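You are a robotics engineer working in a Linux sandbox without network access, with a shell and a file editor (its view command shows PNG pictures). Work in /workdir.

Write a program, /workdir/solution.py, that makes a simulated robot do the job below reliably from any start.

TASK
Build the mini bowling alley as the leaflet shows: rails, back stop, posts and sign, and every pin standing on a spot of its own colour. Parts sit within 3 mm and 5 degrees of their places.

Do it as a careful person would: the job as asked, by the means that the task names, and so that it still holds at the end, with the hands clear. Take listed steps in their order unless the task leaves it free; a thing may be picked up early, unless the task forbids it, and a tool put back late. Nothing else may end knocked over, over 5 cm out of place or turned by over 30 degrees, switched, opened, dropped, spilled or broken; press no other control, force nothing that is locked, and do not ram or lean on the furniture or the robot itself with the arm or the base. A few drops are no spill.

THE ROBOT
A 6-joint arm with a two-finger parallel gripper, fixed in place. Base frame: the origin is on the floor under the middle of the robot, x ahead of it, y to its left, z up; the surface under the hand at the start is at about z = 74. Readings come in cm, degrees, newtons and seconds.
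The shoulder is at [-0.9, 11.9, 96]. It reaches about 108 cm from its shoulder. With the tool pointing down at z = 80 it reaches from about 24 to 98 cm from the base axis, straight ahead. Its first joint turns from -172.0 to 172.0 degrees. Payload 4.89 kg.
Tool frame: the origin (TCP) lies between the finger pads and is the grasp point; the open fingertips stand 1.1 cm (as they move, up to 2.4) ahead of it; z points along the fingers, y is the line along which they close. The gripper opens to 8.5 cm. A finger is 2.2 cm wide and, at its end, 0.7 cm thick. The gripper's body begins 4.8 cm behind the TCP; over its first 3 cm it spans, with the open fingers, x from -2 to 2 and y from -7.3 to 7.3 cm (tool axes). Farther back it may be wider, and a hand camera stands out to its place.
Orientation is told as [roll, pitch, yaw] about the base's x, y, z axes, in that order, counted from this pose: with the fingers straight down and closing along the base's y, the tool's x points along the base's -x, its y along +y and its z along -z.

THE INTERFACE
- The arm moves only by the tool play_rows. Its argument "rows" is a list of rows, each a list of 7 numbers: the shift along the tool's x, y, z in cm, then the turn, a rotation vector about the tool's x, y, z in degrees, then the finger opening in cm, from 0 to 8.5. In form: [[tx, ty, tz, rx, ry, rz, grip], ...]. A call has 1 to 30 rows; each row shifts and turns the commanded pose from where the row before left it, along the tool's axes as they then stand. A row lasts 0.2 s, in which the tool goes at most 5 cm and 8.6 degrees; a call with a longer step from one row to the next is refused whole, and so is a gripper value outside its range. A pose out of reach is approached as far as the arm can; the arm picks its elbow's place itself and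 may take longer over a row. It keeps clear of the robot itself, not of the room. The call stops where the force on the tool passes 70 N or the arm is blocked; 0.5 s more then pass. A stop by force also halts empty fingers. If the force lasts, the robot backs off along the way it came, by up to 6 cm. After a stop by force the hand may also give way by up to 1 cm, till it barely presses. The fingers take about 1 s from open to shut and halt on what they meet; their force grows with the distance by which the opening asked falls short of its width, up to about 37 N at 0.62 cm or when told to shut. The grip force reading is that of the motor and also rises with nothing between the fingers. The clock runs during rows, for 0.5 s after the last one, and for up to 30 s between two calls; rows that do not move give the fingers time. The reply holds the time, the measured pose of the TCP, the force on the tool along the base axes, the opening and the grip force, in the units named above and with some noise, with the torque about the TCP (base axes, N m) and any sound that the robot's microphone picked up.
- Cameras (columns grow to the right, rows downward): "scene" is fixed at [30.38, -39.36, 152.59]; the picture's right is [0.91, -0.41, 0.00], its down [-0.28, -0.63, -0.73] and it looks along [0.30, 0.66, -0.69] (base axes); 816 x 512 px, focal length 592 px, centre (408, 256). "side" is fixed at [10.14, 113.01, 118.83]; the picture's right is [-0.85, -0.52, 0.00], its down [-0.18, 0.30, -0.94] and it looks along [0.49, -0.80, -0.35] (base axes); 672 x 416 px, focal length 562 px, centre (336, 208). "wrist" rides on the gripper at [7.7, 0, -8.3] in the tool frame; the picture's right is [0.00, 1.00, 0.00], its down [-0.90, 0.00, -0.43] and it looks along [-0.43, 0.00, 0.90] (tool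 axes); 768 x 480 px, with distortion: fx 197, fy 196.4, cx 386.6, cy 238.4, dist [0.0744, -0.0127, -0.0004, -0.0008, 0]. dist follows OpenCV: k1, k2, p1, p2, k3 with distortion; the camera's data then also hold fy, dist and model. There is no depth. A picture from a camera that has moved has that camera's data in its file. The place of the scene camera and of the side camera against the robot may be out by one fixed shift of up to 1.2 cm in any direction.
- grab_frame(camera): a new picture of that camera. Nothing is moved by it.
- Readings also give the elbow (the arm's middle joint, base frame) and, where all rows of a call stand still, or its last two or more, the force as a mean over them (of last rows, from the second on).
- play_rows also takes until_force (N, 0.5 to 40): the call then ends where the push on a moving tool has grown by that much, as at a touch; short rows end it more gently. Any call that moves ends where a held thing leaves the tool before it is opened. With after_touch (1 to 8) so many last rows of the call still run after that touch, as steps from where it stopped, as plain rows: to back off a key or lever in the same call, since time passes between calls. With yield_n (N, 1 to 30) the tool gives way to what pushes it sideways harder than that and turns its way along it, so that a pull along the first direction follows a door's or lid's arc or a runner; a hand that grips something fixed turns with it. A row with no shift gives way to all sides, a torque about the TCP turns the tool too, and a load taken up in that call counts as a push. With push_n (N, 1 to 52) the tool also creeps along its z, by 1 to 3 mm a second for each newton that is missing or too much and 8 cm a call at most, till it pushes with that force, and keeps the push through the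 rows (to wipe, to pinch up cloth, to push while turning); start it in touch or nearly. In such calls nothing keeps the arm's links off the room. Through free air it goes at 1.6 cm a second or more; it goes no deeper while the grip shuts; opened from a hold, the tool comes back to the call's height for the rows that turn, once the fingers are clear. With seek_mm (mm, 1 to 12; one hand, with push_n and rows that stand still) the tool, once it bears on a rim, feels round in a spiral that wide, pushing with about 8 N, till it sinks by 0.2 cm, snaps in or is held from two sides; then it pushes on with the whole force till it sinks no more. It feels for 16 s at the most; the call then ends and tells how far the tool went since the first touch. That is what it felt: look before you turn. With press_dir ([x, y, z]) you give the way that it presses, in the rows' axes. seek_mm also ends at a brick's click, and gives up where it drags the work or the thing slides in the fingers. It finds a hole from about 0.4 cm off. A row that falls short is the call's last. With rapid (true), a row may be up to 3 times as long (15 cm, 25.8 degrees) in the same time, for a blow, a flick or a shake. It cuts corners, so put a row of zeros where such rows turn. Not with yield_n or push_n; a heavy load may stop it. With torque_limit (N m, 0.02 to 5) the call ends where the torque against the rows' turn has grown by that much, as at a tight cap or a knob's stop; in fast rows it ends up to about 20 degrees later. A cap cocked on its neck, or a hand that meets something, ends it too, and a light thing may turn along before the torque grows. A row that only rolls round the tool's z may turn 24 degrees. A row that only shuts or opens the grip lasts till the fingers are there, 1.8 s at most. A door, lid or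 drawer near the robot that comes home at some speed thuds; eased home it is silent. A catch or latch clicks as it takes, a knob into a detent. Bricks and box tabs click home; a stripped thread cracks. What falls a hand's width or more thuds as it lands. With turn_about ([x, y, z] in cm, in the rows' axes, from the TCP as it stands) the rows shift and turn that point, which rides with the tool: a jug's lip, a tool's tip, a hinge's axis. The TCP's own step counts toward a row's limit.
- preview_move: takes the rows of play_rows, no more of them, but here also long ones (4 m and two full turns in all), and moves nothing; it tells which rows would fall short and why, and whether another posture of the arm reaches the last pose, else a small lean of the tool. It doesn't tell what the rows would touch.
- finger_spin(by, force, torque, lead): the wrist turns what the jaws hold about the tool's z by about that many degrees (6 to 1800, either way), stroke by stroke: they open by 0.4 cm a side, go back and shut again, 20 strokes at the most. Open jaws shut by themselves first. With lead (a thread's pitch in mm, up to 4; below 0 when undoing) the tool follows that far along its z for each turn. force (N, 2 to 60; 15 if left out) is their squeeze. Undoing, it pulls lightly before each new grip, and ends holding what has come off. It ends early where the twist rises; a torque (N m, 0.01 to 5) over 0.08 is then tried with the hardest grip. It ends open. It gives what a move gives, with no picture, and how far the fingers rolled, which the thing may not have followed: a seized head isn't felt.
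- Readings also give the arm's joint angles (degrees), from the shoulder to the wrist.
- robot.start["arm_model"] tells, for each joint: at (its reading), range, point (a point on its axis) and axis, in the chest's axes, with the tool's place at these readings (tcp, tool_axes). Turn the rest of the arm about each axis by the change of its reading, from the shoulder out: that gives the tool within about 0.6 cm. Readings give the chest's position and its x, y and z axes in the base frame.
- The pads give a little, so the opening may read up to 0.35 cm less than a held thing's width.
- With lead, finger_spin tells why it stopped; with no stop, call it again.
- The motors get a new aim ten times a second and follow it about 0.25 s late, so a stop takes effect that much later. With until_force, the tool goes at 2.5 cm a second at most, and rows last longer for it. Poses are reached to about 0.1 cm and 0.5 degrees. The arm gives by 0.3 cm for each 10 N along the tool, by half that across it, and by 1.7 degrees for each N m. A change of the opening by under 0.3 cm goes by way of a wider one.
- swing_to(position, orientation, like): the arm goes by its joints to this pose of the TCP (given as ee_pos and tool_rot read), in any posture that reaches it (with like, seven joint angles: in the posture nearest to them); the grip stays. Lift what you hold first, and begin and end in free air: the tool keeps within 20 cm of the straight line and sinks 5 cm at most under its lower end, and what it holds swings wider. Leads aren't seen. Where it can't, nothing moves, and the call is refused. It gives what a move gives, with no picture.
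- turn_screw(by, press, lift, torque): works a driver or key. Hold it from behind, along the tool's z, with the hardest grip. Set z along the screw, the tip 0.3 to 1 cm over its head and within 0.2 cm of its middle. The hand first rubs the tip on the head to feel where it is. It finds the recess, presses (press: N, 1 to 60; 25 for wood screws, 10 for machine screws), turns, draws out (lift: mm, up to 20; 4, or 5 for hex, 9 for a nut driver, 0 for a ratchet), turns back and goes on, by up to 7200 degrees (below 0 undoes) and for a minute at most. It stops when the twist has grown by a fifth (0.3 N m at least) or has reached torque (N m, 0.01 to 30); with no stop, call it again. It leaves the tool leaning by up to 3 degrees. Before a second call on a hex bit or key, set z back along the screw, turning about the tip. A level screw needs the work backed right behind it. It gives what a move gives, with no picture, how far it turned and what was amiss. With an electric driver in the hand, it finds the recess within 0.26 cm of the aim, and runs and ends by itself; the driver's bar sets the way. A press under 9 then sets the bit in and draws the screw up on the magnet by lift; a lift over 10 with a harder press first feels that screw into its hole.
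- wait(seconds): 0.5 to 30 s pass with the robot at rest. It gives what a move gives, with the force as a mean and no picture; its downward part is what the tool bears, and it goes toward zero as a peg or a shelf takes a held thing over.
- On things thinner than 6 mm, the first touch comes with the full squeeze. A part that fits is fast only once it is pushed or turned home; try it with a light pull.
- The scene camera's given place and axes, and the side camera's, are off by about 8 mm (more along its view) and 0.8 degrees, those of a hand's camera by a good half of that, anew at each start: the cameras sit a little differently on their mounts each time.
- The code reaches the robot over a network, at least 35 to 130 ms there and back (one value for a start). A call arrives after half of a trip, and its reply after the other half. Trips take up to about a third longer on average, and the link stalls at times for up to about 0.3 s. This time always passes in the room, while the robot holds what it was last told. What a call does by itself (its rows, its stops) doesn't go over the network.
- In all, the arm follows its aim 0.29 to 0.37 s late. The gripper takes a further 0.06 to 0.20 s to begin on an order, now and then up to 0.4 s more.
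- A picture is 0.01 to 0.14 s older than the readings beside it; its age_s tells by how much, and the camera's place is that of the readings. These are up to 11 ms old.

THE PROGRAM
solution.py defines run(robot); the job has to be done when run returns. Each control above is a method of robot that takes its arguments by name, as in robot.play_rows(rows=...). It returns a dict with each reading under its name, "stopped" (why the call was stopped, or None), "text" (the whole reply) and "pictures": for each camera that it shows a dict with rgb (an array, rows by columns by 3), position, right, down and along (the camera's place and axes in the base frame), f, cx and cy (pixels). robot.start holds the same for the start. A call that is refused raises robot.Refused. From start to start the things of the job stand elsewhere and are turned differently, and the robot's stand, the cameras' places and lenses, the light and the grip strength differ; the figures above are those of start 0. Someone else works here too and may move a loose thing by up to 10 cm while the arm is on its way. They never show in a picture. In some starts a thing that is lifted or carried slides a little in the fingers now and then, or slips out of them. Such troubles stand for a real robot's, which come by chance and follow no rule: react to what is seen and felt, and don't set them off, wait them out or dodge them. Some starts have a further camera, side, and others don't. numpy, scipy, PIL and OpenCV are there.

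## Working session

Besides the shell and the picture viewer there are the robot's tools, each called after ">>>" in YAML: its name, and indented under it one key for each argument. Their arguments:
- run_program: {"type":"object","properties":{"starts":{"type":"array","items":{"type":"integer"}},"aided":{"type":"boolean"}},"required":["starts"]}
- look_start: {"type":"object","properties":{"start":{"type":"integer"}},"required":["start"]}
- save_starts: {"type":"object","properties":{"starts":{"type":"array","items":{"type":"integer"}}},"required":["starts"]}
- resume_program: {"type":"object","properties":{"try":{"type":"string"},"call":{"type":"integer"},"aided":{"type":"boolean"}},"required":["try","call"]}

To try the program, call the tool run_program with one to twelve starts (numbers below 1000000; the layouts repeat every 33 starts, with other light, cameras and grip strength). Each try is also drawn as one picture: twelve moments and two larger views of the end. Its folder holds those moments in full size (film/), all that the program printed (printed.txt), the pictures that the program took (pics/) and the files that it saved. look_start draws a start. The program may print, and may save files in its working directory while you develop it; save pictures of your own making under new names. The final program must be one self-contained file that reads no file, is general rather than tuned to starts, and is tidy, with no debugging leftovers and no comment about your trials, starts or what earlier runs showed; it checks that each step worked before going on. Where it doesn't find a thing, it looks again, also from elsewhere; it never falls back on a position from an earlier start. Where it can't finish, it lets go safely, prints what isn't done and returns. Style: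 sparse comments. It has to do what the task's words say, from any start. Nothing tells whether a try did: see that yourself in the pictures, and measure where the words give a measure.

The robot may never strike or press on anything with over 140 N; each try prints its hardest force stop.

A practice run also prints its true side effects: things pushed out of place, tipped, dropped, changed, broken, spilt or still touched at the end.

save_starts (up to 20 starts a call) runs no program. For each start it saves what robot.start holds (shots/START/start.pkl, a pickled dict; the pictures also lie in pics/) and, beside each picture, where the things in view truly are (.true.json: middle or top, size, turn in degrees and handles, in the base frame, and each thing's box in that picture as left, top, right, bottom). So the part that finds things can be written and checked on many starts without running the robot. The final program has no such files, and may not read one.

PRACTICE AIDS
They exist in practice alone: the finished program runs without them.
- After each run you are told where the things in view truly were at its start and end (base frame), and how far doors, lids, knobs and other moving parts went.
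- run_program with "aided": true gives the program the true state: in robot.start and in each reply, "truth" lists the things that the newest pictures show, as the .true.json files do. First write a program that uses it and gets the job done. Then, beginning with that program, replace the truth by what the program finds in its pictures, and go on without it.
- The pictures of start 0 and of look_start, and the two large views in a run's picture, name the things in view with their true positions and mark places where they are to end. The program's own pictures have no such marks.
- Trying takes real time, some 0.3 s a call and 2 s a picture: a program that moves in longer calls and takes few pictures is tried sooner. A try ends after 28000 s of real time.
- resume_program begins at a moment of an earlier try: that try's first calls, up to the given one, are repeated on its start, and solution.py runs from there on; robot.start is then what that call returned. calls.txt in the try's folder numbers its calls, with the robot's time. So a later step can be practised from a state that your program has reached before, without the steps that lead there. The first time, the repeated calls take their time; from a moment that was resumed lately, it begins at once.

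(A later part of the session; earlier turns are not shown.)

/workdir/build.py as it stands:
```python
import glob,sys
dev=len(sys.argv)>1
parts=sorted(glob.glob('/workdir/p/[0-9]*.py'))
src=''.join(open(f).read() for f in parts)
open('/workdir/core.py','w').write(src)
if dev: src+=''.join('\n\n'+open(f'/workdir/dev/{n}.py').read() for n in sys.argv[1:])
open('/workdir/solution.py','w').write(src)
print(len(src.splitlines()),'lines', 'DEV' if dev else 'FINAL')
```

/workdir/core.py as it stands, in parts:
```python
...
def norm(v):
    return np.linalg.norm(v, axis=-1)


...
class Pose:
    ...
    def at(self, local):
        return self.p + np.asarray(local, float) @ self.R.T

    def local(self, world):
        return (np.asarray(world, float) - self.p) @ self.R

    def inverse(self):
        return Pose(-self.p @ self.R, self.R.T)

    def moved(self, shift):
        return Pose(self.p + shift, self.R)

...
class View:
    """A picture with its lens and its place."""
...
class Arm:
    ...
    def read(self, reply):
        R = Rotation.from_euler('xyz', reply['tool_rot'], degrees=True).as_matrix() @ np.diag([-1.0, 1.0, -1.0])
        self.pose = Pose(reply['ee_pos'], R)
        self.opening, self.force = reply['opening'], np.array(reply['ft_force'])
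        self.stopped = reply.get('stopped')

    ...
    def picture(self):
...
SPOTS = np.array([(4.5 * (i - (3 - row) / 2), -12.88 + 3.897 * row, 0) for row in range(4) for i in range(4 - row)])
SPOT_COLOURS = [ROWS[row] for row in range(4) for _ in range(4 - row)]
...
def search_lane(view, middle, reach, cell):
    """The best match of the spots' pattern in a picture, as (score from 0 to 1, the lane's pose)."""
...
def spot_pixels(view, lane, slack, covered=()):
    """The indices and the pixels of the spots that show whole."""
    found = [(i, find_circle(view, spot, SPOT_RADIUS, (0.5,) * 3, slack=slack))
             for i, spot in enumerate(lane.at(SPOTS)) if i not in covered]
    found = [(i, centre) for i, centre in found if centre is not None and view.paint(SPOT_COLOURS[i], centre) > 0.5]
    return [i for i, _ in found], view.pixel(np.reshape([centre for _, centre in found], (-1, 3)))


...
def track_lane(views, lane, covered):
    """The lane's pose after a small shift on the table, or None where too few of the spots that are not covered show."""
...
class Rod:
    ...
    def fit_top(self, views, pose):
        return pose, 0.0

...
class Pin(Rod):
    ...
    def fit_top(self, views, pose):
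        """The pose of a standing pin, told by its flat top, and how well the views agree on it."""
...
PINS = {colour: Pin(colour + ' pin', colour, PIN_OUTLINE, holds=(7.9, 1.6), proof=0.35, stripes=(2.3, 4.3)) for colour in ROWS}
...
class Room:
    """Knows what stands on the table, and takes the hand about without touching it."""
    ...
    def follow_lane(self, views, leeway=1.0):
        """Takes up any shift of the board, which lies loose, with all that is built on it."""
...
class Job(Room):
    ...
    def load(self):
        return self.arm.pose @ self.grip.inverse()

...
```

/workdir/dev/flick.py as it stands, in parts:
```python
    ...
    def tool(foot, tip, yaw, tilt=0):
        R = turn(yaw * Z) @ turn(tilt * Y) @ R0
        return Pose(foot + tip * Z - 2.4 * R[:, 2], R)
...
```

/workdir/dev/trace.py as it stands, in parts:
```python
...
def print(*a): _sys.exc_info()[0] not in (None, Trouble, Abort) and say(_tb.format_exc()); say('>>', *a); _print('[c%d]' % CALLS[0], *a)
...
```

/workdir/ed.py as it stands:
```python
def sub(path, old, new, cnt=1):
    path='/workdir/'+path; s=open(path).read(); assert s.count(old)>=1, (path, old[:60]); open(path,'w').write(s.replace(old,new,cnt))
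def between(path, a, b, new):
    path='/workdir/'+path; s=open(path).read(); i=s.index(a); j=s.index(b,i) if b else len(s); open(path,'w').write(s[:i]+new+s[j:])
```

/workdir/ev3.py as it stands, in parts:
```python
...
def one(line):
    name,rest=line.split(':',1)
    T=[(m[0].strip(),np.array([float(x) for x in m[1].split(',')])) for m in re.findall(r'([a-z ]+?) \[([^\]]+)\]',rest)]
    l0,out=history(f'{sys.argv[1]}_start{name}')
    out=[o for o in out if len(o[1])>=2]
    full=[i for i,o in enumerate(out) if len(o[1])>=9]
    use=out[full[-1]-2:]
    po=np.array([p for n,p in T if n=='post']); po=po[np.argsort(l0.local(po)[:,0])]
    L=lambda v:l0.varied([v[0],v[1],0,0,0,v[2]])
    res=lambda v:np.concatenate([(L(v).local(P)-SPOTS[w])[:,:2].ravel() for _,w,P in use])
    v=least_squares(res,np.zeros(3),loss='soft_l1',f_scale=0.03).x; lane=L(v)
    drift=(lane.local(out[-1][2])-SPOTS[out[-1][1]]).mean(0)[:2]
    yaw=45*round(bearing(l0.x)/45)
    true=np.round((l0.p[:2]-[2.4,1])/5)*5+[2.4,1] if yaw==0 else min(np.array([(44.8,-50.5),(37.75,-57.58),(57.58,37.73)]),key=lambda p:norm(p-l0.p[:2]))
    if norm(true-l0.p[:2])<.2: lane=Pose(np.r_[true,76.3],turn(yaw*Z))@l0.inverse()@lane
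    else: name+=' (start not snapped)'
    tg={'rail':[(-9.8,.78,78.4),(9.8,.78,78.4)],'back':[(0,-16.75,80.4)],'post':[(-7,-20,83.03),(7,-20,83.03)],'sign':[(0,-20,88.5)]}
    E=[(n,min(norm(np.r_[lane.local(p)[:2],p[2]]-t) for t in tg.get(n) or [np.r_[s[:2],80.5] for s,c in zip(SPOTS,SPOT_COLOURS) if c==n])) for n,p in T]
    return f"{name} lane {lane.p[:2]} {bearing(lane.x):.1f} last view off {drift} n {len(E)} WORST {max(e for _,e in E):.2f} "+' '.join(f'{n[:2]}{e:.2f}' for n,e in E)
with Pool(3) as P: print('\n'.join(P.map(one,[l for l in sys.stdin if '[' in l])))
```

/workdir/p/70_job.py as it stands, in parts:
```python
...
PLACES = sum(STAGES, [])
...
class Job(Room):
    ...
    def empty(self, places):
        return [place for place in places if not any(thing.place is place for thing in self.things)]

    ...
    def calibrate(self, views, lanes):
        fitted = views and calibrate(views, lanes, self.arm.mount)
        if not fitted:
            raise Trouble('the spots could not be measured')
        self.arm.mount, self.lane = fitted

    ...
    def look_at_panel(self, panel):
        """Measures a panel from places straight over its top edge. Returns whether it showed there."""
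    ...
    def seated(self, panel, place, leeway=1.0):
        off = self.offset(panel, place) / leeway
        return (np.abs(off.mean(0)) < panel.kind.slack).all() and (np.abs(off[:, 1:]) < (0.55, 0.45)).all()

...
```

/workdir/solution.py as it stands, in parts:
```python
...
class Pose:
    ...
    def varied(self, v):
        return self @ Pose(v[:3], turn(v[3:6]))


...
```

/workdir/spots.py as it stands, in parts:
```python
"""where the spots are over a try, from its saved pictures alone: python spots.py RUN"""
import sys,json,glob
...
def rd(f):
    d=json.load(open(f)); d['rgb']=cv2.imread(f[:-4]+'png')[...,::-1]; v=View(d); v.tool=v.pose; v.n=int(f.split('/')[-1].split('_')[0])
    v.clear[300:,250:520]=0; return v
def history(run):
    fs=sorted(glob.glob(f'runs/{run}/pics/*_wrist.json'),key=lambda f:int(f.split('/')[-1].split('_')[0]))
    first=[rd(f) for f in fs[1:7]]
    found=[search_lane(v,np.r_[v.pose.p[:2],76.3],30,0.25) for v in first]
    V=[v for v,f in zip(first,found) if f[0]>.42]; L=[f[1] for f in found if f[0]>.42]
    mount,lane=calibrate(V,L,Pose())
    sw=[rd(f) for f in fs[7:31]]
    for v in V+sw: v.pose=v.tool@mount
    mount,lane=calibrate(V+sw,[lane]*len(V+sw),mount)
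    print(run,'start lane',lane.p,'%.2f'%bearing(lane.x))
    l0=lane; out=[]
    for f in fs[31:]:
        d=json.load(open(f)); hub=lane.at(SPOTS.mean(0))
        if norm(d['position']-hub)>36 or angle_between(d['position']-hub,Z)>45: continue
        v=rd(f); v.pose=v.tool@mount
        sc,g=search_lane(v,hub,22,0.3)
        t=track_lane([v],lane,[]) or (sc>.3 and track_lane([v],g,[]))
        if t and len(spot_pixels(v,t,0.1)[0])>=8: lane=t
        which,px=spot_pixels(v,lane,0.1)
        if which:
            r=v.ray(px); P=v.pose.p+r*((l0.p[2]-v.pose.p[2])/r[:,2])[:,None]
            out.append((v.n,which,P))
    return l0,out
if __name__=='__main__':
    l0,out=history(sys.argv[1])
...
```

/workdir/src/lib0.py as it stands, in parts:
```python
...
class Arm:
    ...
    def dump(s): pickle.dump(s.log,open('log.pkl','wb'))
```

View /workdir/runs/065_start437/film.png

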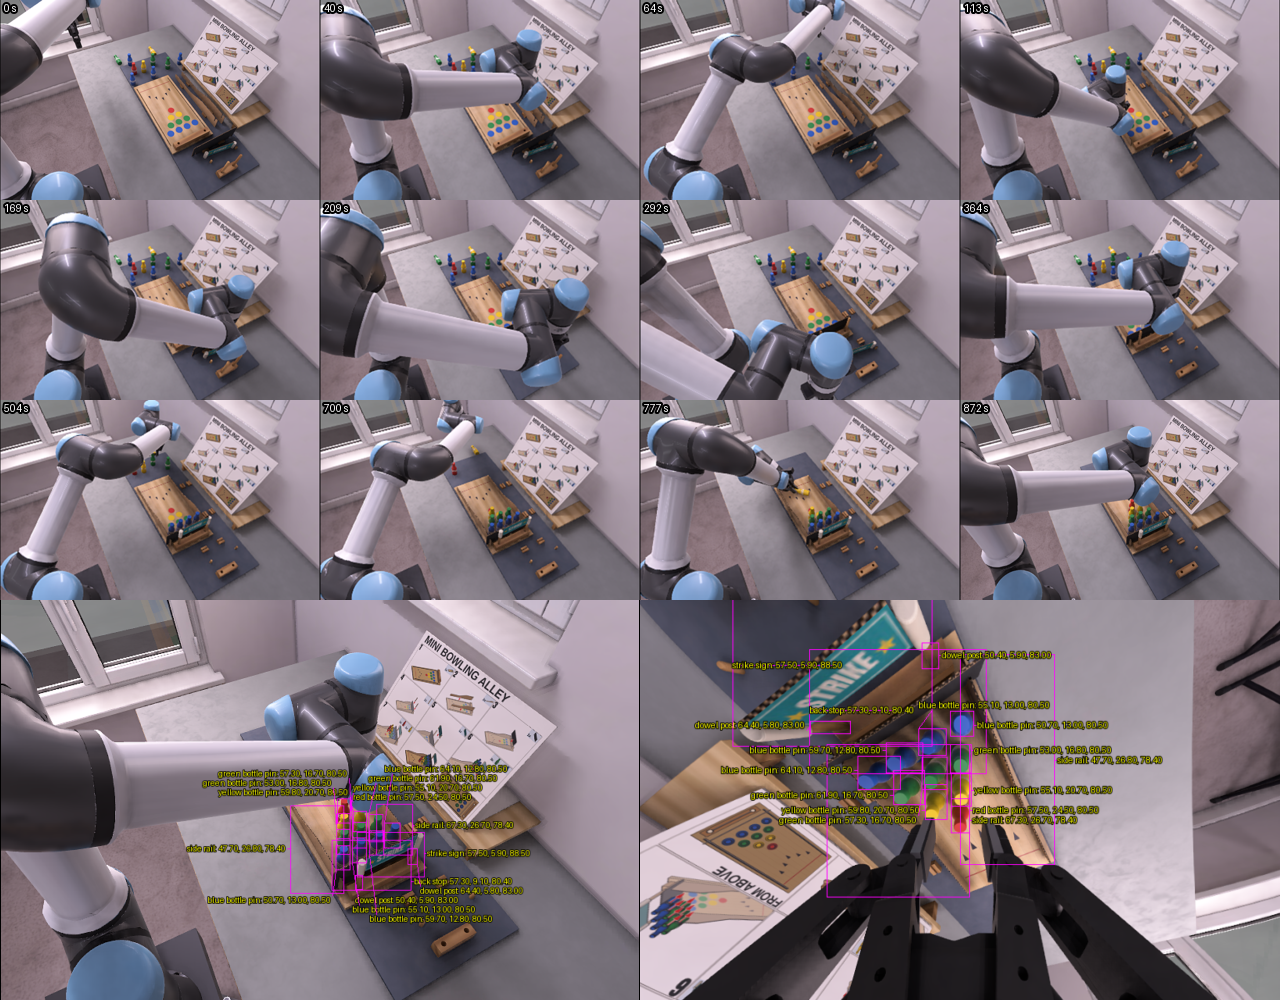

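```bash
cd /workdir; python - <<'E'
s=open('spots.py').read()
s=s.replace("    return l0,out\n","    history.last=[rd(f) for f in fs[-5:]]\n    for v in history.last: v.pose=v.tool@mount\n    return l0,out\n")
open('spots.py','w').write(s)
s=open('ev3.py').read()
s=s.replace("    yaw=45*round","    tops=[PINS[c].fit_top(history.last,Pose(p)) for p,c in zip(lane.at(SPOTS),SPOT_COLOURS)]\n    seen=' | pins by pictures '+' '.join('%.2f'%norm(q.p-p) if ok else '?' for (q,ok),p in zip(tops,lane.at(SPOTS)))\n    yaw=45*round")
s=s.replace("for n,e in E)\n","for n,e in E)+seen\n")
open('ev3.py','w').write(s)
E
python ev3.py 065 < res065.txt | grep WORST | sed 's/lane.*WORST/WORST/'
```

```text
431 WORST 0.17 ra0.02 ra0.04 ba0.08 po0.05 po0.04 si0.03 re0.09 ye0.08 ye0.06 gr0.05 gr0.11 gr0.17 bl0.15 bl0.08 bl0.16 bl0.07 | pins by pictures 0.10 0.05 0.09 0.09 0.07 0.09 0.09 0.00 0.10 0.06
437 WORST 0.22 ra0.15 ra0.12 ba0.14 po0.04 po0.06 si0.10 re0.15 ye0.08 ye0.14 gr0.15 gr0.08 gr0.22 bl0.17 bl0.02 bl0.11 bl0.15 | pins by pictures 0.07 0.11 0.10 0.16 0.04 0.22 0.11 0.12 0.06 0.13
454 WORST 0.29 ra0.06 ra0.04 ba0.09 po0.06 po0.05 si0.05 re0.24 ye0.14 ye0.17 gr0.29 gr0.07 gr0.08 bl0.14 bl0.14 bl0.10 bl0.04 | pins by pictures 0.06 0.03 0.07 0.07 0.19 0.14 0.07 0.12 0.07 0.22
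```

>>> run_program:
  starts: [442,449,457]

```text
start 442: the program ran to its end; ended at 2475 s after 1452 calls; force stops 0; side effects: none; picture: runs/066_start442/film.png
truly, at the start (base frame, cm): side rail middle [47.9, -67.7, 78.2], turned -135.0 degrees; side rail middle [50.9, -70.7, 78.2], turned -135.0 degrees; back stop middle [24.4, -81.7, 79.3], turned -45.0 degrees; dowel post middle [12.4, -86.6, 81.6], turned -135.0 degrees; dowel post middle [16.6, -90.9, 81.6], turned -135.0 degrees; strike sign middle [9.0, -77.9, 77.6], turned -46.0 degrees; red bottle pin middle [56.7, -13.0, 78.2], turned -170.0 degrees; yellow bottle pin middle [54.9, -29.4, 79.1], turned -144.0 degrees; yellow bottle pin middle [57.6, -22.6, 79.1], turned -30.0 degrees; green bottle pin middle [73.1, -24.6, 75.5], turned 131.0 degrees; green bottle pin middle [81.6, -50.8, 78.2], turned -59.0 degrees; green bottle pin middle [75.0, -47.1, 79.1], turned 20.0 degrees; blue bottle pin middle [57.6, -37.3, 79.1], turned -173.0 degrees; blue bottle pin middle [48.8, -32.2, 79.1], turned -180.0 degrees; blue bottle pin middle [63.6, -27.0, 79.1], turned 125.0 degrees; blue bottle pin middle [86.9, -33.3, 78.2], turned -40.0 degrees
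truly, at the end (base frame, cm): side rail middle [31.4, -49.8, 78.4], turned -135.0 degrees; side rail middle [48.5, -67.0, 78.2], turned -135.0 degrees; back stop middle [25.9, -69.1, 80.4], turned -45.0 degrees; dowel post middle [18.6, -66.6, 83.0], turned 26.0 degrees; dowel post middle [28.5, -76.4, 83.0], turned -53.0 degrees; strike sign middle [23.6, -71.5, 88.5], turned -45.0 degrees; red bottle pin middle [36.8, -58.1, 80.5], turned -110.0 degrees; yellow bottle pin middle [35.7, -62.5, 80.5], turned 170.0 degrees; yellow bottle pin middle [32.5, -59.3, 80.5], turned 0.0 degrees; green bottle pin middle [34.5, -67.0, 80.5], turned -113.0 degrees; green bottle pin middle [31.3, -63.7, 80.5], turned -119.0 degrees; green bottle pin middle [28.1, -60.6, 80.5], turned 65.0 degrees; blue bottle pin middle [33.3, -71.3, 80.5], turned -173.0 degrees; blue bottle pin middle [27.1, -64.9, 80.5], turned 105.0 degrees; blue bottle pin middle [30.1, -68.1, 80.5], turned 125.0 degrees; blue bottle pin middle [23.9, -61.7, 80.5], turned -36.0 degrees
post: it does not go into its hole
post: it does not go into its hole
post: the hand met something on its way in
post: the hand met something on its way in
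post: the hand met something on its way in
post: the hand met something on its way in
post: the hand met something on its way in
post: the hand met something on its way in
post: the hand met something on its way in
post: the hand met something on its way in
The bowling alley is built.

start 449: the program ran to its end; ended at 803 s after 492 calls; force stops 0; side effects: none; picture: runs/066_start449/film.png
truly, at the start (base frame, cm): side rail middle [76.8, 16.0, 78.2], turned -90.0 degrees; side rail middle [81.0, 16.0, 78.2], turned -90.0 degrees; back stop middle [70.0, -10.5, 79.3], turned 0.0 degrees; dowel post middle [65.0, -22.5, 81.6], turned -90.0 degrees; dowel post middle [71.0, -22.5, 81.6], turned -90.0 degrees; strike sign middle [58.2, -20.7, 77.6], turned -124.0 degrees; red bottle pin middle [57.0, 50.2, 79.1], turned -29.0 degrees; yellow bottle pin middle [70.5, 43.1, 79.1], turned 35.0 degrees; yellow bottle pin middle [60.6, 58.2, 79.1], turned 31.0 degrees; green bottle pin middle [59.5, 67.7, 78.2], turned -168.0 degrees; green bottle pin middle [88.2, 49.9, 75.5], turned 85.0 degrees; green bottle pin middle [90.9, 52.3, 78.2], turned 166.0 degrees; blue bottle pin middle [45.4, 48.4, 78.2], turned 8.0 degrees; blue bottle pin middle [63.6, 52.5, 79.1], turned -95.0 degrees; blue bottle pin middle [54.9, 41.8, 79.1], turned -63.0 degrees; blue bottle pin middle [68.0, 69.4, 78.2], turned -129.0 degrees
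truly, at the end (base frame, cm): side rail middle [52.4, 16.8, 78.4], turned -90.0 degrees; side rail middle [72.0, 16.8, 78.4], turned -90.0 degrees; back stop middle [62.2, -0.7, 80.4], turned 0.0 degrees; dowel post middle [69.2, -4.0, 83.0], turned -90.0 degrees; dowel post middle [55.2, -4.1, 83.0], turned -100.0 degrees; strike sign middle [62.2, -4.1, 88.5], turned 0.0 degrees; red bottle pin middle [62.2, 14.8, 80.5], turned -89.0 degrees; yellow bottle pin middle [64.5, 10.9, 80.5], turned 111.0 degrees; yellow bottle pin middle [60.0, 10.9, 80.5], turned 76.0 degrees; green bottle pin middle [57.6, 6.8, 80.5], turned -154.0 degrees; green bottle pin middle [66.7, 7.1, 80.5], turned -55.0 degrees; green bottle pin middle [62.1, 6.8, 80.5], turned 46.0 degrees; blue bottle pin middle [60.0, 3.1, 80.5], turned 26.0 degrees; blue bottle pin middle [55.6, 3.0, 80.5], turned -95.0 degrees; blue bottle pin middle [68.9, 3.0, 80.5], turned -153.0 degrees; blue bottle pin middle [64.5, 3.0, 80.5], turned -159.0 degrees
sign: a move was stopped: stopped in row 12: the held thing left the tool; the commanded pose is now the measured one
The bowling alley is built.

start 457: the program ran to its end; ended at 739 s after 507 calls; force stops 0; side effects: none; picture: runs/066_start457/film.png
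truly, at the start (base frame, cm): side rail middle [76.8, 21.0, 78.2], turned -90.0 degrees; side rail middle [81.0, 21.0, 78.2], turned -90.0 degrees; back stop middle [70.0, -5.5, 79.3], turned 0.0 degrees; dowel post middle [65.0, -17.5, 81.6], turned -90.0 degrees; dowel post middle [71.0, -17.5, 81.6], turned -90.0 degrees; strike sign middle [54.7, -12.4, 77.6], turned 77.0 degrees; red bottle pin middle [51.6, 63.4, 79.1], turned 47.0 degrees; yellow bottle pin middle [73.9, 55.5, 79.1], turned 66.0 degrees; yellow bottle pin middle [54.0, 47.0, 79.1], turned -147.0 degrees; green bottle pin middle [57.2, 69.1, 75.5], turned -5.0 degrees; green bottle pin middle [71.5, 46.8, 79.1], turned 153.0 degrees; green bottle pin middle [54.1, 69.5, 78.2], turned 30.0 degrees; blue bottle pin middle [58.3, 52.6, 79.1], turned -1.0 degrees; blue bottle pin middle [63.7, 52.9, 79.1], turned -13.0 degrees; blue bottle pin middle [53.9, 55.6, 79.1], turned -6.0 degrees; blue bottle pin middle [79.0, 61.3, 79.1], turned -70.0 degrees
truly, at the end (base frame, cm): side rail middle [72.0, 21.7, 78.4], turned -90.0 degrees; side rail middle [52.4, 21.8, 78.4], turned -90.0 degrees; back stop middle [62.2, 4.2, 80.4], turned 0.0 degrees; dowel post middle [69.2, 0.9, 83.0], turned -90.0 degrees; dowel post middle [55.2, 0.9, 83.0], turned 118.0 degrees; strike sign middle [62.1, 0.9, 88.5], turned 0.0 degrees; red bottle pin middle [62.2, 19.7, 80.5], turned 61.0 degrees; yellow bottle pin middle [59.9, 15.8, 80.5], turned 95.0 degrees; yellow bottle pin middle [64.4, 15.6, 80.5], turned -133.0 degrees; green bottle pin middle [66.7, 11.9, 80.5], turned 124.0 degrees; green bottle pin middle [62.3, 11.8, 80.5], turned 168.0 degrees; green bottle pin middle [57.7, 11.9, 80.5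], turned 45.0 degrees; blue bottle pin middle [64.4, 8.0, 80.5], turned -106.0 degrees; blue bottle pin middle [55.4, 7.9, 80.5], turned -14.0 degrees; blue bottle pin middle [69.0, 8.0, 80.5], turned -81.0 degrees; blue bottle pin middle [60.0, 8.0, 80.5], turned 80.0 degrees
pin: a move was stopped: stopped in row 8: the held thing left the tool; the commanded pose is now the measured one
The bowling alley is built.
```

View /workdir/runs/066_start442/film.png

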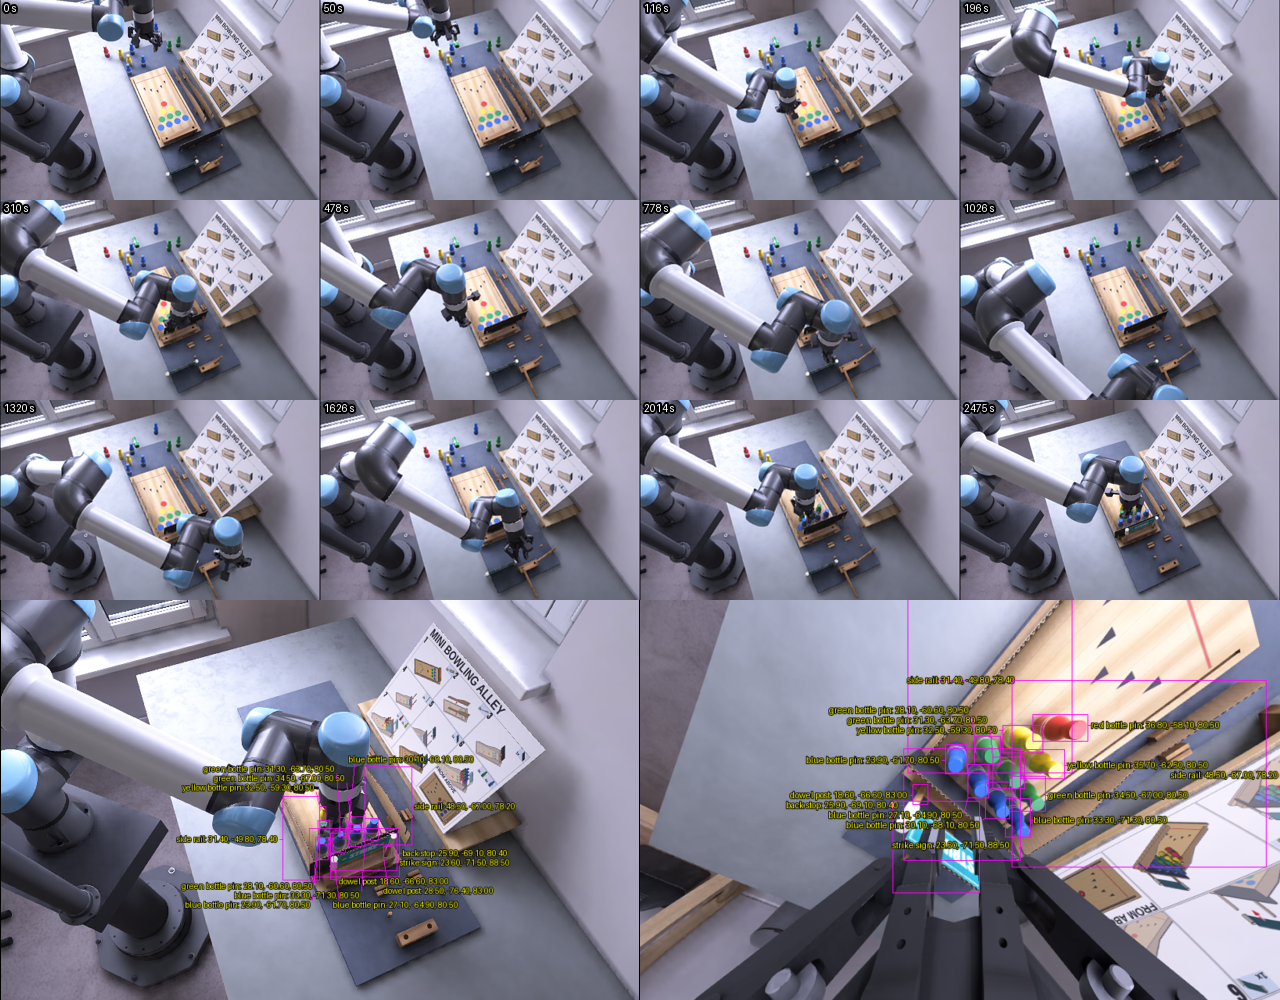

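```bash
cd /workdir; sed -n 333,458p p/70_job.py; cat > t106.py <<'E'
from spots import *
run='066_start442'
fs=sorted(glob.glob(f'runs/{run}/pics/*_wrist.json'),key=lambda f:int(f.split('/')[-1].split('_')[0]))
first=[rd(f) for f in fs[1:7]]
found=[search_lane(v,np.r_[v.pose.p[:2],76.3],30,0.25) for v in first]
V=[v for v,f in zip(first,found) if f[0]>.42]; L=[f[1] for f in found if f[0]>.42]
mount,lane=calibrate(V,L,Pose())
import pickle; pickle.dump((mount.p,mount.R,lane.p,lane.R),open('cal442.pkl','wb'))
print(lane.p)
hub=lane.at(SPOTS.mean(0))
for f in fs[29:62]:
    v=rd(f); v.pose=v.tool@mount
    t=track_lane([v],lane,[]); sc,g=search_lane(v,hub,22,0.3)
    print(v.n,lane.local(v.pose.p),'%.0f'%norm(v.pose.p-hub),spot_pixels(v,lane,.1)[0],'track',t and lane.local(t.p)[:2],'search %.2f'%sc,g and lane.local(g.p)[:2],g and spot_pixels(v,g,.1)[0])
E
python t106.py
```

```text
        tools = [pose @ grip for pose in poses]
        rooms = np.minimum(self.rate(tools, rise * Z, opening), self.rate(tools, [-5 * tool.z for tool in tools], opening))
        self.held, self.things = held, others
        turning = [self.kin.between(self.arm.aim, tool, 1)[2] for tool in tools]
        best = np.argmax(np.minimum(rooms, 1.2) - np.array(turning) / 1000)
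        return rooms[best], poses[best]

    # ---- rails, back stop and sign

    def vacant(self, panel, poses):
        """Those of these poses in the lane's frame at which no other loose thing is in the panel's way."""
        loose = [thing for thing in self.things if not thing.place and thing is not panel]
        return [pose for pose in poses if not any(map(Thing(panel.kind, self.lane @ pose).touches, loose))]

    def rate_grip(self, panel, pose, grip):
        entry = pose @ grip.entry
        floor = self.floor_under(entry.at(PAD * 2.4 + grip.opening / 2 * np.sign(-entry.y[2]) * Y))
        room = self.rate([entry], -4.5 * entry.z, grip.opening, floor, panel)[0] + 0.4 * grip.across
        missed = sum(norm(miss.p - entry.p) < 1.2 for miss in self.misses)
        return min(room, 0.8) + grip.liking - 0.2 * missed if room > -0.5 else -np.inf

    def plan_panel(self, panel, place):
        """The best way to move a panel to its place or onto a prop, as (merit, grip, its next pose in the lane's frame)."""
        kind, options, props = panel.kind, [(-np.inf, None, None)], []
        grips = kind.grips(panel.pose)
        homes = [place.pose @ Pose(R=turn(yaw * Z)) for yaw in ((0,) if kind is RAIL else (0, 180))]
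        homes = [(0, home) for home in self.vacant(panel, homes)]
        for prop in self.vacant(panel, PROPS.get(kind, [])):
            if grips[0].across and prop.y[2] * panel.pose.y[2] > 0:
                pose = self.lane @ prop
                props.append((max(self.rate_grip(panel, pose, grip) for grip in kind.grips(pose) if not grip.across), prop))
        for grip in grips:
            taking = self.rate_grip(panel, panel.pose, grip)
            for later, target in [] if taking == -np.inf else props if grip.across and kind in PROPS else homes:
                goal = self.lane @ target @ grip.tool
                opening = min(grip.gauge + 1.5, 8.5)
                room = self.rate([goal, goal], [6 * Z, -5 * goal.z], opening, TABLE, panel).min() + 0.6 * grip.across
                turning = self.kin.between(panel.pose @ grip.entry, goal, 1)[2]
                if room > -0.5:
                    options.append((taking + min(room - 0.8, 0) + min(later, 0) - turning / 2000, grip, target))
        return max(options, key=lambda option: option[0])

    def set_panel(self, places):
        """One move toward filling these places: checks a panel that was just set, sets it true, or fetches one."""
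        kind = places[0].kind
        pairs = [(panel, place) for place in places for panel in self.loose(kind)]
        near = [pair for pair in pairs if norm(self.offset(*pair).mean(0)) < 2.5 and not askew(pair[0].pose)]
        if not pairs:
            raise Trouble('not found')
        panel, place = near[0] if near else max(pairs[:len(self.loose(kind))],
                                                key=lambda pair: self.plan_panel(*pair)[0] + 2 * askew(pair[0].pose))
        if not self.look_at_panel(panel):
            self.things.remove(panel)
            raise Trouble('it does not show where it was')
        fallen, off = askew(panel.pose), self.offset(panel, place)
        if not fallen and self.seated(panel, place):
            panel.place = place
            return
        engaged = not fallen and np.abs(off[:, :2]).max() < 1.0 and off[:, 2].max() < kind.travel - 0.35
        _, grip, target = self.plan_panel(panel, place)
        if not grip:
            raise Trouble('no room for the hand')
        if engaged:
            goal = self.lane @ target
            panel.pose = goal @ Pose(goal.local(panel.pose.p) * [1, 0, 1])
        entry, rise, interim = panel.pose @ grip.entry, panel.pose.R @ grip.rise, grip.across and kind in PROPS
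        panel.pose, self.arm.grip = entry @ grip.tool.inverse(), grip.opening
        self.take(panel, entry, -4 * entry.z, grip.gauge, lift=0 if engaged else 6, grazing=interim, rise=rise)
        if interim:
            return self.lay_down(target)
        if fallen and not grip.across:
            self.square_up()
        if not engaged:
            self.travel((self.lane @ target @ self.grip).moved((kind.travel + 3.6) * Z))
        self.seat(target, engaged)
        self.release(-5 * self.arm.aim.z)

    def lay_down(self, target):
        panel, goal = self.held, self.lane @ target @ self.grip
        self.travel(goal.moved(4 * Z))
        self.lower(goal.moved(0.4 * Z), 4)
        self.release(-5 * goal.z, margin=0.8)
        panel.pose = self.lane @ target

    def square_up(self):
        """Presses the held panel's lower edge on the lane, which sets it level in the fingers and tells how deep it sits."""
        poses = [self.lane @ Pose((x, 1.5, 0.4), turn(yaw * Z)) for x in (0, -4.5, 4.5) for yaw in (90, -90)]
        pose = self.best_setting(self.free(self.held, poses) or poses, self.grip, 4, self.gauge + 1.7)[1]
        goal = (pose @ self.grip).moved(-0.4 * Z)
        self.travel(goal.moved(4 * Z))
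        self.grip = self.grip.moved((self.lower(goal.moved(-1.5 * Z), 9, gentle=3.5) - 1.5) * Z)
        self.go(self.arm.aim.moved(3 * Z))
        self.first_sight = self.arm.picture(), self.load

    def seated(self, panel, place, leeway=1.0):
        off = self.offset(panel, place) / leeway
        return (np.abs(off.mean(0)) < panel.kind.slack).all() and (np.abs(off[:, 1:]) < (0.55, 0.45)).all()

    def offset(self, panel, place):
        """How far the ends of a panel's top edge lie from where they belong, in the place's axes."""
        ends = panel.kind.top(panel.kind.ends)
        found = (self.lane @ place.pose).local(panel.pose.at(ends))
        return (found if panel.kind is RAIL else found[np.argsort(found[:, 0])]) - ends

    def seat(self, target, engaged):
        """Lets the held panel down into its place, and leaves it standing true there."""
        kind = self.held.kind
        load, shift, slack = self.load if engaged else self.look_at_load(), 0.0, kind.slack[2]
        for attempt in range(7):
            height = (self.lane @ target).local(load.p)[2] if engaged else kind.travel + 0.7
            goal = self.lane @ target @ Pose(shift * X) @ self.grip
            self.go(goal.moved(height * Z))
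            self.lower(goal, kind.push * (1 + 0.7 * engaged), gentle=kind.travel + 0.4)
            load = self.look_at_load()
            if (self.lane @ target).local(load.at(self.grip.p * X))[2] > slack + 0.08 and kind is not BACK_STOP:
                self.arm.feel_for_gap(10, 4)
                load = self.look_at_load()
            foot = (self.lane @ target).local(load.at([-kind.half * X, kind.half * X]))
            along, _, height = foot.mean(0)
            if height < slack and (foot[:, 2].max() < slack + 0.2 or attempt > 1 or kind is SIGN):
                self.go(self.lane @ target @ Pose([np.clip(along, -0.1, 0.1) * (kind is RAIL), 0, height]) @ self.grip)
                return
            engaged = kind is BACK_STOP and height < 2.0
            if not engaged:
                self.go(self.arm.aim.moved((kind.travel + 0.7 - foot[:, 2].min()) * Z))
                riding = foot[0, 2] - foot[1, 2]
[ 37.71 -57.56  76.28]
70 [16.27 49.83 28.06] 67 [] track None search 0.00 None None
73 [14.17 -6.37 22.29] 27 [1, 2, 3, 5, 6, 7, 8, 9] track [-0.01 -0.01] search 0.91 [-0.06  0.07] [1, 2, 3, 5, 6, 7, 8, 9]
75 [14.34  2.36 22.31] 29 [1, 2, 3, 5, 6, 7, 8, 9] track [ 0.01 -0.01] search 0.80 [-0.27 -0.15] [1, 2, 3, 5, 6, 7, 8, 9]
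82 [ 14.16 -12.83  12.94] 20 [1, 2, 3, 4, 5, 6, 7, 8, 9] track [-0.03  0.  ] search 0.94 [0.32 0.07] [1, 2, 3, 4, 5, 6, 7, 8, 9]
86 [-10.11 -12.15  17.47] 20 [0, 1, 2, 3, 4, 5, 6, 7, 8, 9] track [-0.02  0.04] search 0.99 [-0.1   0.07] [0, 1, 2, 3, 4, 5, 6, 7, 8, 9]
90 [-10.09 -12.1   13.97] 18 [0, 1, 2, 3, 4, 5, 6, 7, 8] track [-0.01  0.03] search 0.99 [ 0.11 -0.14] [0, 1, 2, 3, 4, 5, 6, 7, 8]
93 [ -9.97 -12.03  13.14] 17 [0, 1, 2, 3, 4, 5, 6, 7, 8] track [-0.03  0.05] search 0.99 [ 0.11 -0.14] [0, 1, 2, 3, 4, 5, 6, 7, 8]
99 [-9.76 -5.38 22.61] 25 [0, 1, 2, 3, 4, 5, 6, 7, 8, 9] track [0.02 0.03] search 0.99 [ 0.11 -0.14] [0, 1, 2, 3, 4, 5, 6, 7, 8, 9]
101 [-9.65  3.55 22.58] 28 [0, 1, 2, 3, 4, 5, 6, 7, 8, 9] track [0.04 0.03] search 0.99 [0.11 0.28] [0, 1, 2, 3, 4, 5, 6, 7, 8, 9]
104 [18.67 -6.12 22.42] 29 [2, 3, 8] track None search 0.44 [0.32 0.07] [2, 3, 8]
106 [18.37  3.09 22.41] 31 [2, 3, 5, 6, 8] track [0.06 0.02] search 0.62 [0.32 0.07] [2, 3, 5, 6, 8]
113 [ 18.23 -12.75  13.11] 23 [2, 3, 5, 6, 7, 8, 9] track [-0.06 -0.01] search 0.84 [0.32 0.07] [2, 3, 5, 6, 7, 8, 9]
116 [ 13.88 -12.01  17.81] 23 [0, 1, 2, 3, 4, 5, 6, 7, 8, 9] track [-0.03 -0.01] search 1.00 [ 0.11 -0.14] [0, 1, 2, 3, 4, 5, 6, 7, 8, 9]
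121 [ 13.97 -12.12  13.8 ] 20 [1, 2, 3, 4, 5, 6, 7, 8, 9] track [-0.07 -0.03] search 0.96 [0.11 0.28] [1, 2, 3, 4, 5, 6, 7, 8, 9]
124 [ 14.42 -12.37  13.16] 20 [1, 2, 3, 4, 5, 6, 7, 8, 9] track [-0.11  0.08] search 0.99 [0.11 0.28] [1, 2, 3, 4, 5, 6, 7, 8, 9]
129 [14.33 -5.61 22.52] 27 [] track None search 0.10 [-2.63 -4.12] []
132 [14.44  3.41 22.58] 30 [] track None search 0.13 [-4.01 -5.52] []
136 [ 13.89 -12.32  12.07] 19 [2, 3, 4, 5, 6, 7, 8, 9] track [-0.15  0.08] search 0.90 [-0.1   0.07] [2, 3, 4, 5, 6, 7, 8, 9]
140 [ 13.88 -12.01  12.09] 19 [2, 3, 4, 5, 6, 7, 8, 9] track [-0.18  0.08] search 0.90 [-0.1   0.07] [2, 3, 4, 5, 6, 7, 8, 9]
145 [14.33 -5.4  22.41] 27 [] track None search 0.10 [-2.63 -4.12] []
148 [14.39  3.38 22.38] 29 [] track None search 0.13 [-4.01 -5.52] []
150 [  2.94 -26.37  22.52] 29 [0, 1, 2, 3, 4, 5] track [-0.13  0.09] search 0.62 [-0.48  0.07] [0, 1, 2, 3, 4, 5]
152 [ 12.05 -26.38  22.52] 31 [0, 1, 2, 3, 4, 5, 6, 7, 8] track [-0.13  0.04] search 0.75 [-0.1   0.07] [0, 1, 2, 3, 4, 5, 6, 7, 8]
157 [ -0.11 -26.17  14.75] 23 [2, 3, 5, 6, 8] track [-0.03  0.15] search 0.52 [-0.27 -0.15] [2, 3, 5, 6, 8]
160 [ -3.38 -16.42  24.53] 26 [0, 1, 2, 3, 4, 5, 6, 7, 8, 9] track [-0.11  0.1 ] search 0.99 [-0.1   0.07] [0, 1, 2, 3, 4, 5, 6, 7, 8, 9]
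166 [ -3.15 -16.32  15.81] 18 [0, 1, 2, 3, 4, 5, 6, 7, 8, 9] track [-0.07  0.11] search 0.98 [-0.1   0.07] [0, 1, 2, 3, 4, 5, 6, 7, 8, 9]
171 [ -0.09 -16.6   24.09] 25 [0, 1, 2, 3, 5, 6] track [-0.12  0.11] search 0.73 [ 0.11 -0.14] [0, 1, 2, 3, 5, 6]
173 [  8.92 -16.8   24.21] 27 [1, 2, 3] track None search 0.56 [ 0.11 -0.14] [1, 2, 3]
176 [  9.94 -28.55  29.04] 36 [4, 5, 7] track None search 0.49 [-0.48  0.07] [4, 5, 7]
178 [ -0.66 -42.13  29.07] 44 [] track None search 0.11 [ 0.22 -0.39] []
180 [ 11.6  -40.83  29.03] 45 [] track None search 0.00 [ -3.74 -17.53] []
182 [  7.94 -46.94  29.2 ] 49 [] track None search 0.02 [ -6.87 -17.32] []
184 [  6.88 -29.6   29.05] 36 [4, 5, 6, 7, 8, 9] track [-0.14  0.05] search 0.56 [-0.1   0.07] [4, 5, 6, 7, 8, 9]
```

```bash
cd /workdir && cat > t107.py <<'E'
import sys,json,glob,pickle,importlib,time
M=importlib.import_module(sys.argv[1]); globals().update({k:v for k,v in vars(M).items() if not k.startswith('__')})
np.set_printoptions(suppress=True,precision=2,linewidth=220)
run='066_start442'
mp,mR,lp,lR=pickle.load(open('cal442.pkl','rb')); corr,lane=Pose(mp,mR),Pose(lp,lR)
nominal=Pose([7.7,0,-8.3],Rotation.from_matrix(np.array([[0,1,0],[-.902,0,-.432],[-.432,0,.902]]).T).as_matrix())
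def mk(n,opening):
    f=f'runs/{run}/pics/{n:03d}_wrist.'; d=json.load(open(f+'json')); d['rgb']=cv2.imread(f+'png')[...,::-1]
    class R:
        def grab_frame(s,camera): return {'pictures':{'wrist':d}}
    a=Arm.__new__(Arm); a.robot=R(); a.pose=View(d).pose@nominal.inverse(); a.opening=opening; a.mount=nominal@corr
    return a.picture()
rng=np.random.default_rng(0)
def go(v,start):
    r=Room.__new__(Room); r.things=[]; r.lane=start; r.follow_lane([v]); return lane.local(r.lane.p)[0]
for n,o in ((104,2.2),(106,2.2),(113,.45),(129,2.2),(157,.45),(173,2.2),(176,2.2)):
    v=mk(n,o); t=time.time()
    xs=np.array([go(v,lane.moved(np.r_[rng.normal(0,.08,2),0])) for _ in range(12)])
    print(n,'jumps',np.sum(abs(xs)>1),'of 12',xs[abs(xs)>1][:3],'%.2fs'%((time.time()-t)/12))
for n in (116,160): print(n,'begun 4.5 off ->',[round(go(mk(n,.45),lane.moved(s*4.5*lane.x)),2) for s in (1,-1)])
E
python t107.py final_v17; for f in runs/05[3-9]_*/trace.txt; do tail -9 $f | grep -c "panel .* False"; done | tr '\n' ' '
```

```text
104 jumps 0 of 12 [] 0.17s
106 jumps 0 of 12 [] 0.18s
113 jumps 0 of 12 [] 0.05s
129 jumps 0 of 12 [] 0.16s
157 jumps 0 of 12 [] 0.04s
173 jumps 0 of 12 [] 0.18s
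176 jumps 0 of 12 [] 0.19s
116 begun 4.5 off -> [np.float64(4.5), np.float64(-4.5)]
160 begun 4.5 off -> [np.float64(4.38), np.float64(-4.59)]
0 0 0 0 0 0 0 0 0 0 0 0 0 0 0 0 0 0 0 0 0 
```

```bash
cd /workdir && sed '/^for n,o in/,$d' t107.py > t108.py && cat >> t108.py <<'E'
from collections import Counter
for n,o in ((101,2.2),(104,2.2),(106,2.2),(113,.45)):
    v=mk(n,o); C=Counter()
    for i in range(40):
        s=lane.moved(np.r_[rng.normal(0,.15,2),0]); hub=s.at(SPOTS.mean(0))
        a=spot_pixels(v,s,.1)[0]
        if len(a)>=4: C['tracked']+=1; continue
        sc,g=search_lane(v,hub,22,.3)
        C[(tuple(a),round(sc,1),int(round(lane.local(g.p)[0])),tuple(spot_pixels(v,g,.1)[0]),int(round(go(v,s))))]+=1
    print(n,C.most_common(6))
ims=[]
for n in (104,106):
    v=mk(n,2.2); im=(v.rgb[...,::-1]*(.5+.5*v.clear[...,None])).astype(np.uint8); ims.append(im)
cv2.imwrite('v/a.png',np.hstack(ims))
E
python t108.py final_v17
```

```text
101 [('tracked', 40)]
104 [(((3,), np.float32(0.4), 0, (3,), 0), 39), (((), np.float32(0.4), 0, (3,), 0), 1)]
106 [(((2, 3, 6), np.float32(0.5), 0, (2, 3, 6), 0), 20), (((2, 3, 6), np.float32(0.5), 5, (1, 2, 5), 0), 11), (((2, 3, 6), np.float32(0.5), 4, (1, 2, 5), 0), 9)]
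113 [('tracked', 40)]
```

View /workdir/v/a.png

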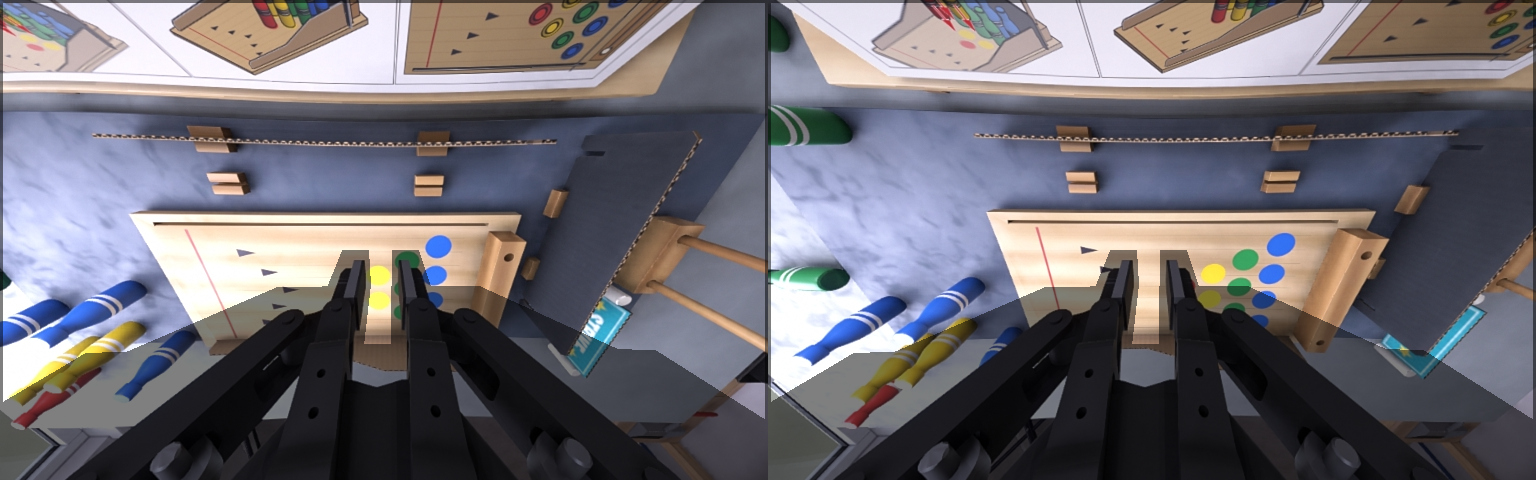

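```bash
cd /workdir && cat > e30.py <<'E'
from ed import sub as S
S('p/30_lane.py','SPOTS = np.array([(4.5 * (i','SPOT_PITCH = 4.5\nSPOTS = np.array([(SPOT_PITCH * (i')
open('p/30_lane.py','a').write('''

def best_match(views, lane, before):
    """The pattern partly matches itself one spot to the side. The match with the most spots, else the one that moved least."""
    rivals = sorted((lane.moved(i * SPOT_PITCH * lane.x) for i in (-1, 0, 1)), key=lambda rival: norm(rival.p - before.p))
    return max(rivals, key=lambda rival: sum(len(spot_pixels(view, rival, 0.1)[0]) for view in views))
''')
S('p/60_room.py','''        leeway += len(covered) / 4
''','''        if lane and len(covered) < 5:
            lane = best_match(views[:4], lane, self.lane)
        leeway += len(covered) / 4
''')
S('p/70_job.py','''        """Takes as not done whatever two looks show to have left its place. The sign tells of the posts under it."""
        for panel in [thing for thing in self.things if thing.place and not isinstance(thing.kind, Rod)]:
            pose = panel.pose
            if all(self.look_at_panel(panel) and not self.seated(panel, panel.place, 1.25) for _ in range(2)):
                panel.place = None
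            else:
                panel.pose = pose
''','''        """Takes as not done whatever two looks show to have left its place. The sign tells of the posts under it."""
        self.unconfirmed = []
        for panel in [thing for thing in self.things if thing.place and not isinstance(thing.kind, Rod)]:
            pose, looks = panel.pose, []
            while len(looks) < 2 and not any(looks):
                looks.append(self.seated(panel, panel.place, 1.25) if self.look_at_panel(panel) else None)
            if looks == [False, False]:
                panel.place = None
            else:
                panel.pose = pose
                self.unconfirmed += [] if any(looks) else [panel.place]
''')
S('p/70_job.py','''class Job(Room):
''','''class Job(Room):
    unconfirmed = ()

''')
S('p/70_job.py','''    undone = [place.name for place in job.empty(PLACES)]
''','''    undone = [place.name for place in job.empty(PLACES)]
    undone += [f'{place.name} (not seen in its place)' for place in job.unconfirmed]
''')
E
python e30.py && python build.py && awk 'length>130' solution.py; diff solution.py final_v17.py | grep -c '^[<>]'
sed -i 's/^for n,o in .*/for n,o in ((104,2.0),(106,1.7),(106,1.8),(106,1.9),(106,2.0),(106,2.1),(113,.45),(173,2.0)):/' t107.py; for m in final_v17 solution; do echo $m; python t107.py $m; done
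```

```text
2255 lines FINAL
22
final_v17
104 jumps 0 of 12 [] 0.17s
106 jumps 0 of 12 [] 0.19s
106 jumps 0 of 12 [] 0.17s
106 jumps 0 of 12 [] 0.18s
106 jumps 0 of 12 [] 0.19s
106 jumps 0 of 12 [] 0.19s
113 jumps 0 of 12 [] 0.05s
173 jumps 0 of 12 [] 0.20s
116 begun 4.5 off -> [np.float64(4.5), np.float64(-4.5)]
160 begun 4.5 off -> [np.float64(4.38), np.float64(-4.59)]
solution
104 jumps 0 of 12 [] 0.17s
106 jumps 0 of 12 [] 0.19s
106 jumps 0 of 12 [] 0.20s
106 jumps 0 of 12 [] 0.19s
106 jumps 0 of 12 [] 0.17s
106 jumps 0 of 12 [] 0.17s
113 jumps 0 of 12 [] 0.09s
173 jumps 0 of 12 [] 0.17s
116 begun 4.5 off -> [np.float64(-0.04), np.float64(-0.02)]
160 begun 4.5 off -> [np.float64(-0.12), np.float64(-0.09)]
```

```bash
cd /workdir && python build.py && python -c "import solution" && cp solution.py final_v18.py
sed '/^for n,o in/,$d' t107.py > t109.py && cat >> t109.py <<'E'
base=nominal; n=0; N=0
for i in range(40):
    nominal=base.varied(np.r_[rng.normal(0,.35,3),rng.normal(0,.4,3)]); v=mk(106,2.0)
    for j in range(4): n+=abs(go(v,lane.moved(np.r_[rng.normal(0,.08,2),0])))>1; N+=1
print(sys.argv[1],'jumps',n,'of',N)
E
(python t109.py final_v17 & python t109.py solution; wait)
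cat > res066.txt <<'E'
449: rail [52.4, 16.8, 78.4]; rail [72.0, 16.8, 78.4]; back [62.2, -0.7, 80.4]; post [69.2, -4.0, 83.0]; post [55.2, -4.1, 83.0]; sign [62.2, -4.1, 88.5]; red [62.2, 14.8, 80.5]; yellow [64.5, 10.9, 80.5]; yellow [60.0, 10.9, 80.5]; green [57.6, 6.8, 80.5]; green [66.7, 7.1, 80.5]; green [62.1, 6.8, 80.5]; blue [60.0, 3.1, 80.5]; blue [55.6, 3.0, 80.5]; blue [68.9, 3.0, 80.5]; blue [64.5, 3.0, 80.5]
457: rail [72.0, 21.7, 78.4]; rail [52.4, 21.8, 78.4]; back [62.2, 4.2, 80.4]; post [69.2, 0.9, 83.0]; post [55.2, 0.9, 83.0]; sign [62.1, 0.9, 88.5]; red [62.2, 19.7, 80.5]; yellow [59.9, 15.8, 80.5]; yellow [64.4, 15.6, 80.5]; green [66.7, 11.9, 80.5]; green [62.3, 11.8, 80.5]; green [57.7, 11.9, 80.5]; blue [64.4, 8.0, 80.5]; blue [55.4, 7.9, 80.5]; blue [69.0, 8.0, 80.5]; blue [60.0, 8.0, 80.5]
E
python ev.py < res066.txt
```

```text
2255 lines FINAL
final_v17 jumps 1 of 160
solution jumps 0 of 160
449 lane 62.19 15.96 0.1 n 16 WORST 0.20 ra0.08 ra0.05 ba0.09 po0.05 po0.06 si0.06 re0.03 ye0.06 ye0.06 gr0.19 gr0.12 gr0.20 bl0.05 bl0.16 bl0.10 bl0.09
457 lane 62.20 20.91 -0.0 n 16 WORST 0.23 ra0.02 ra0.11 ba0.04 po0.03 po0.03 si0.10 re0.02 ye0.05 ye0.23 gr0.02 gr0.16 gr0.02 bl0.06 bl0.14 bl0.06 bl0.06
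```

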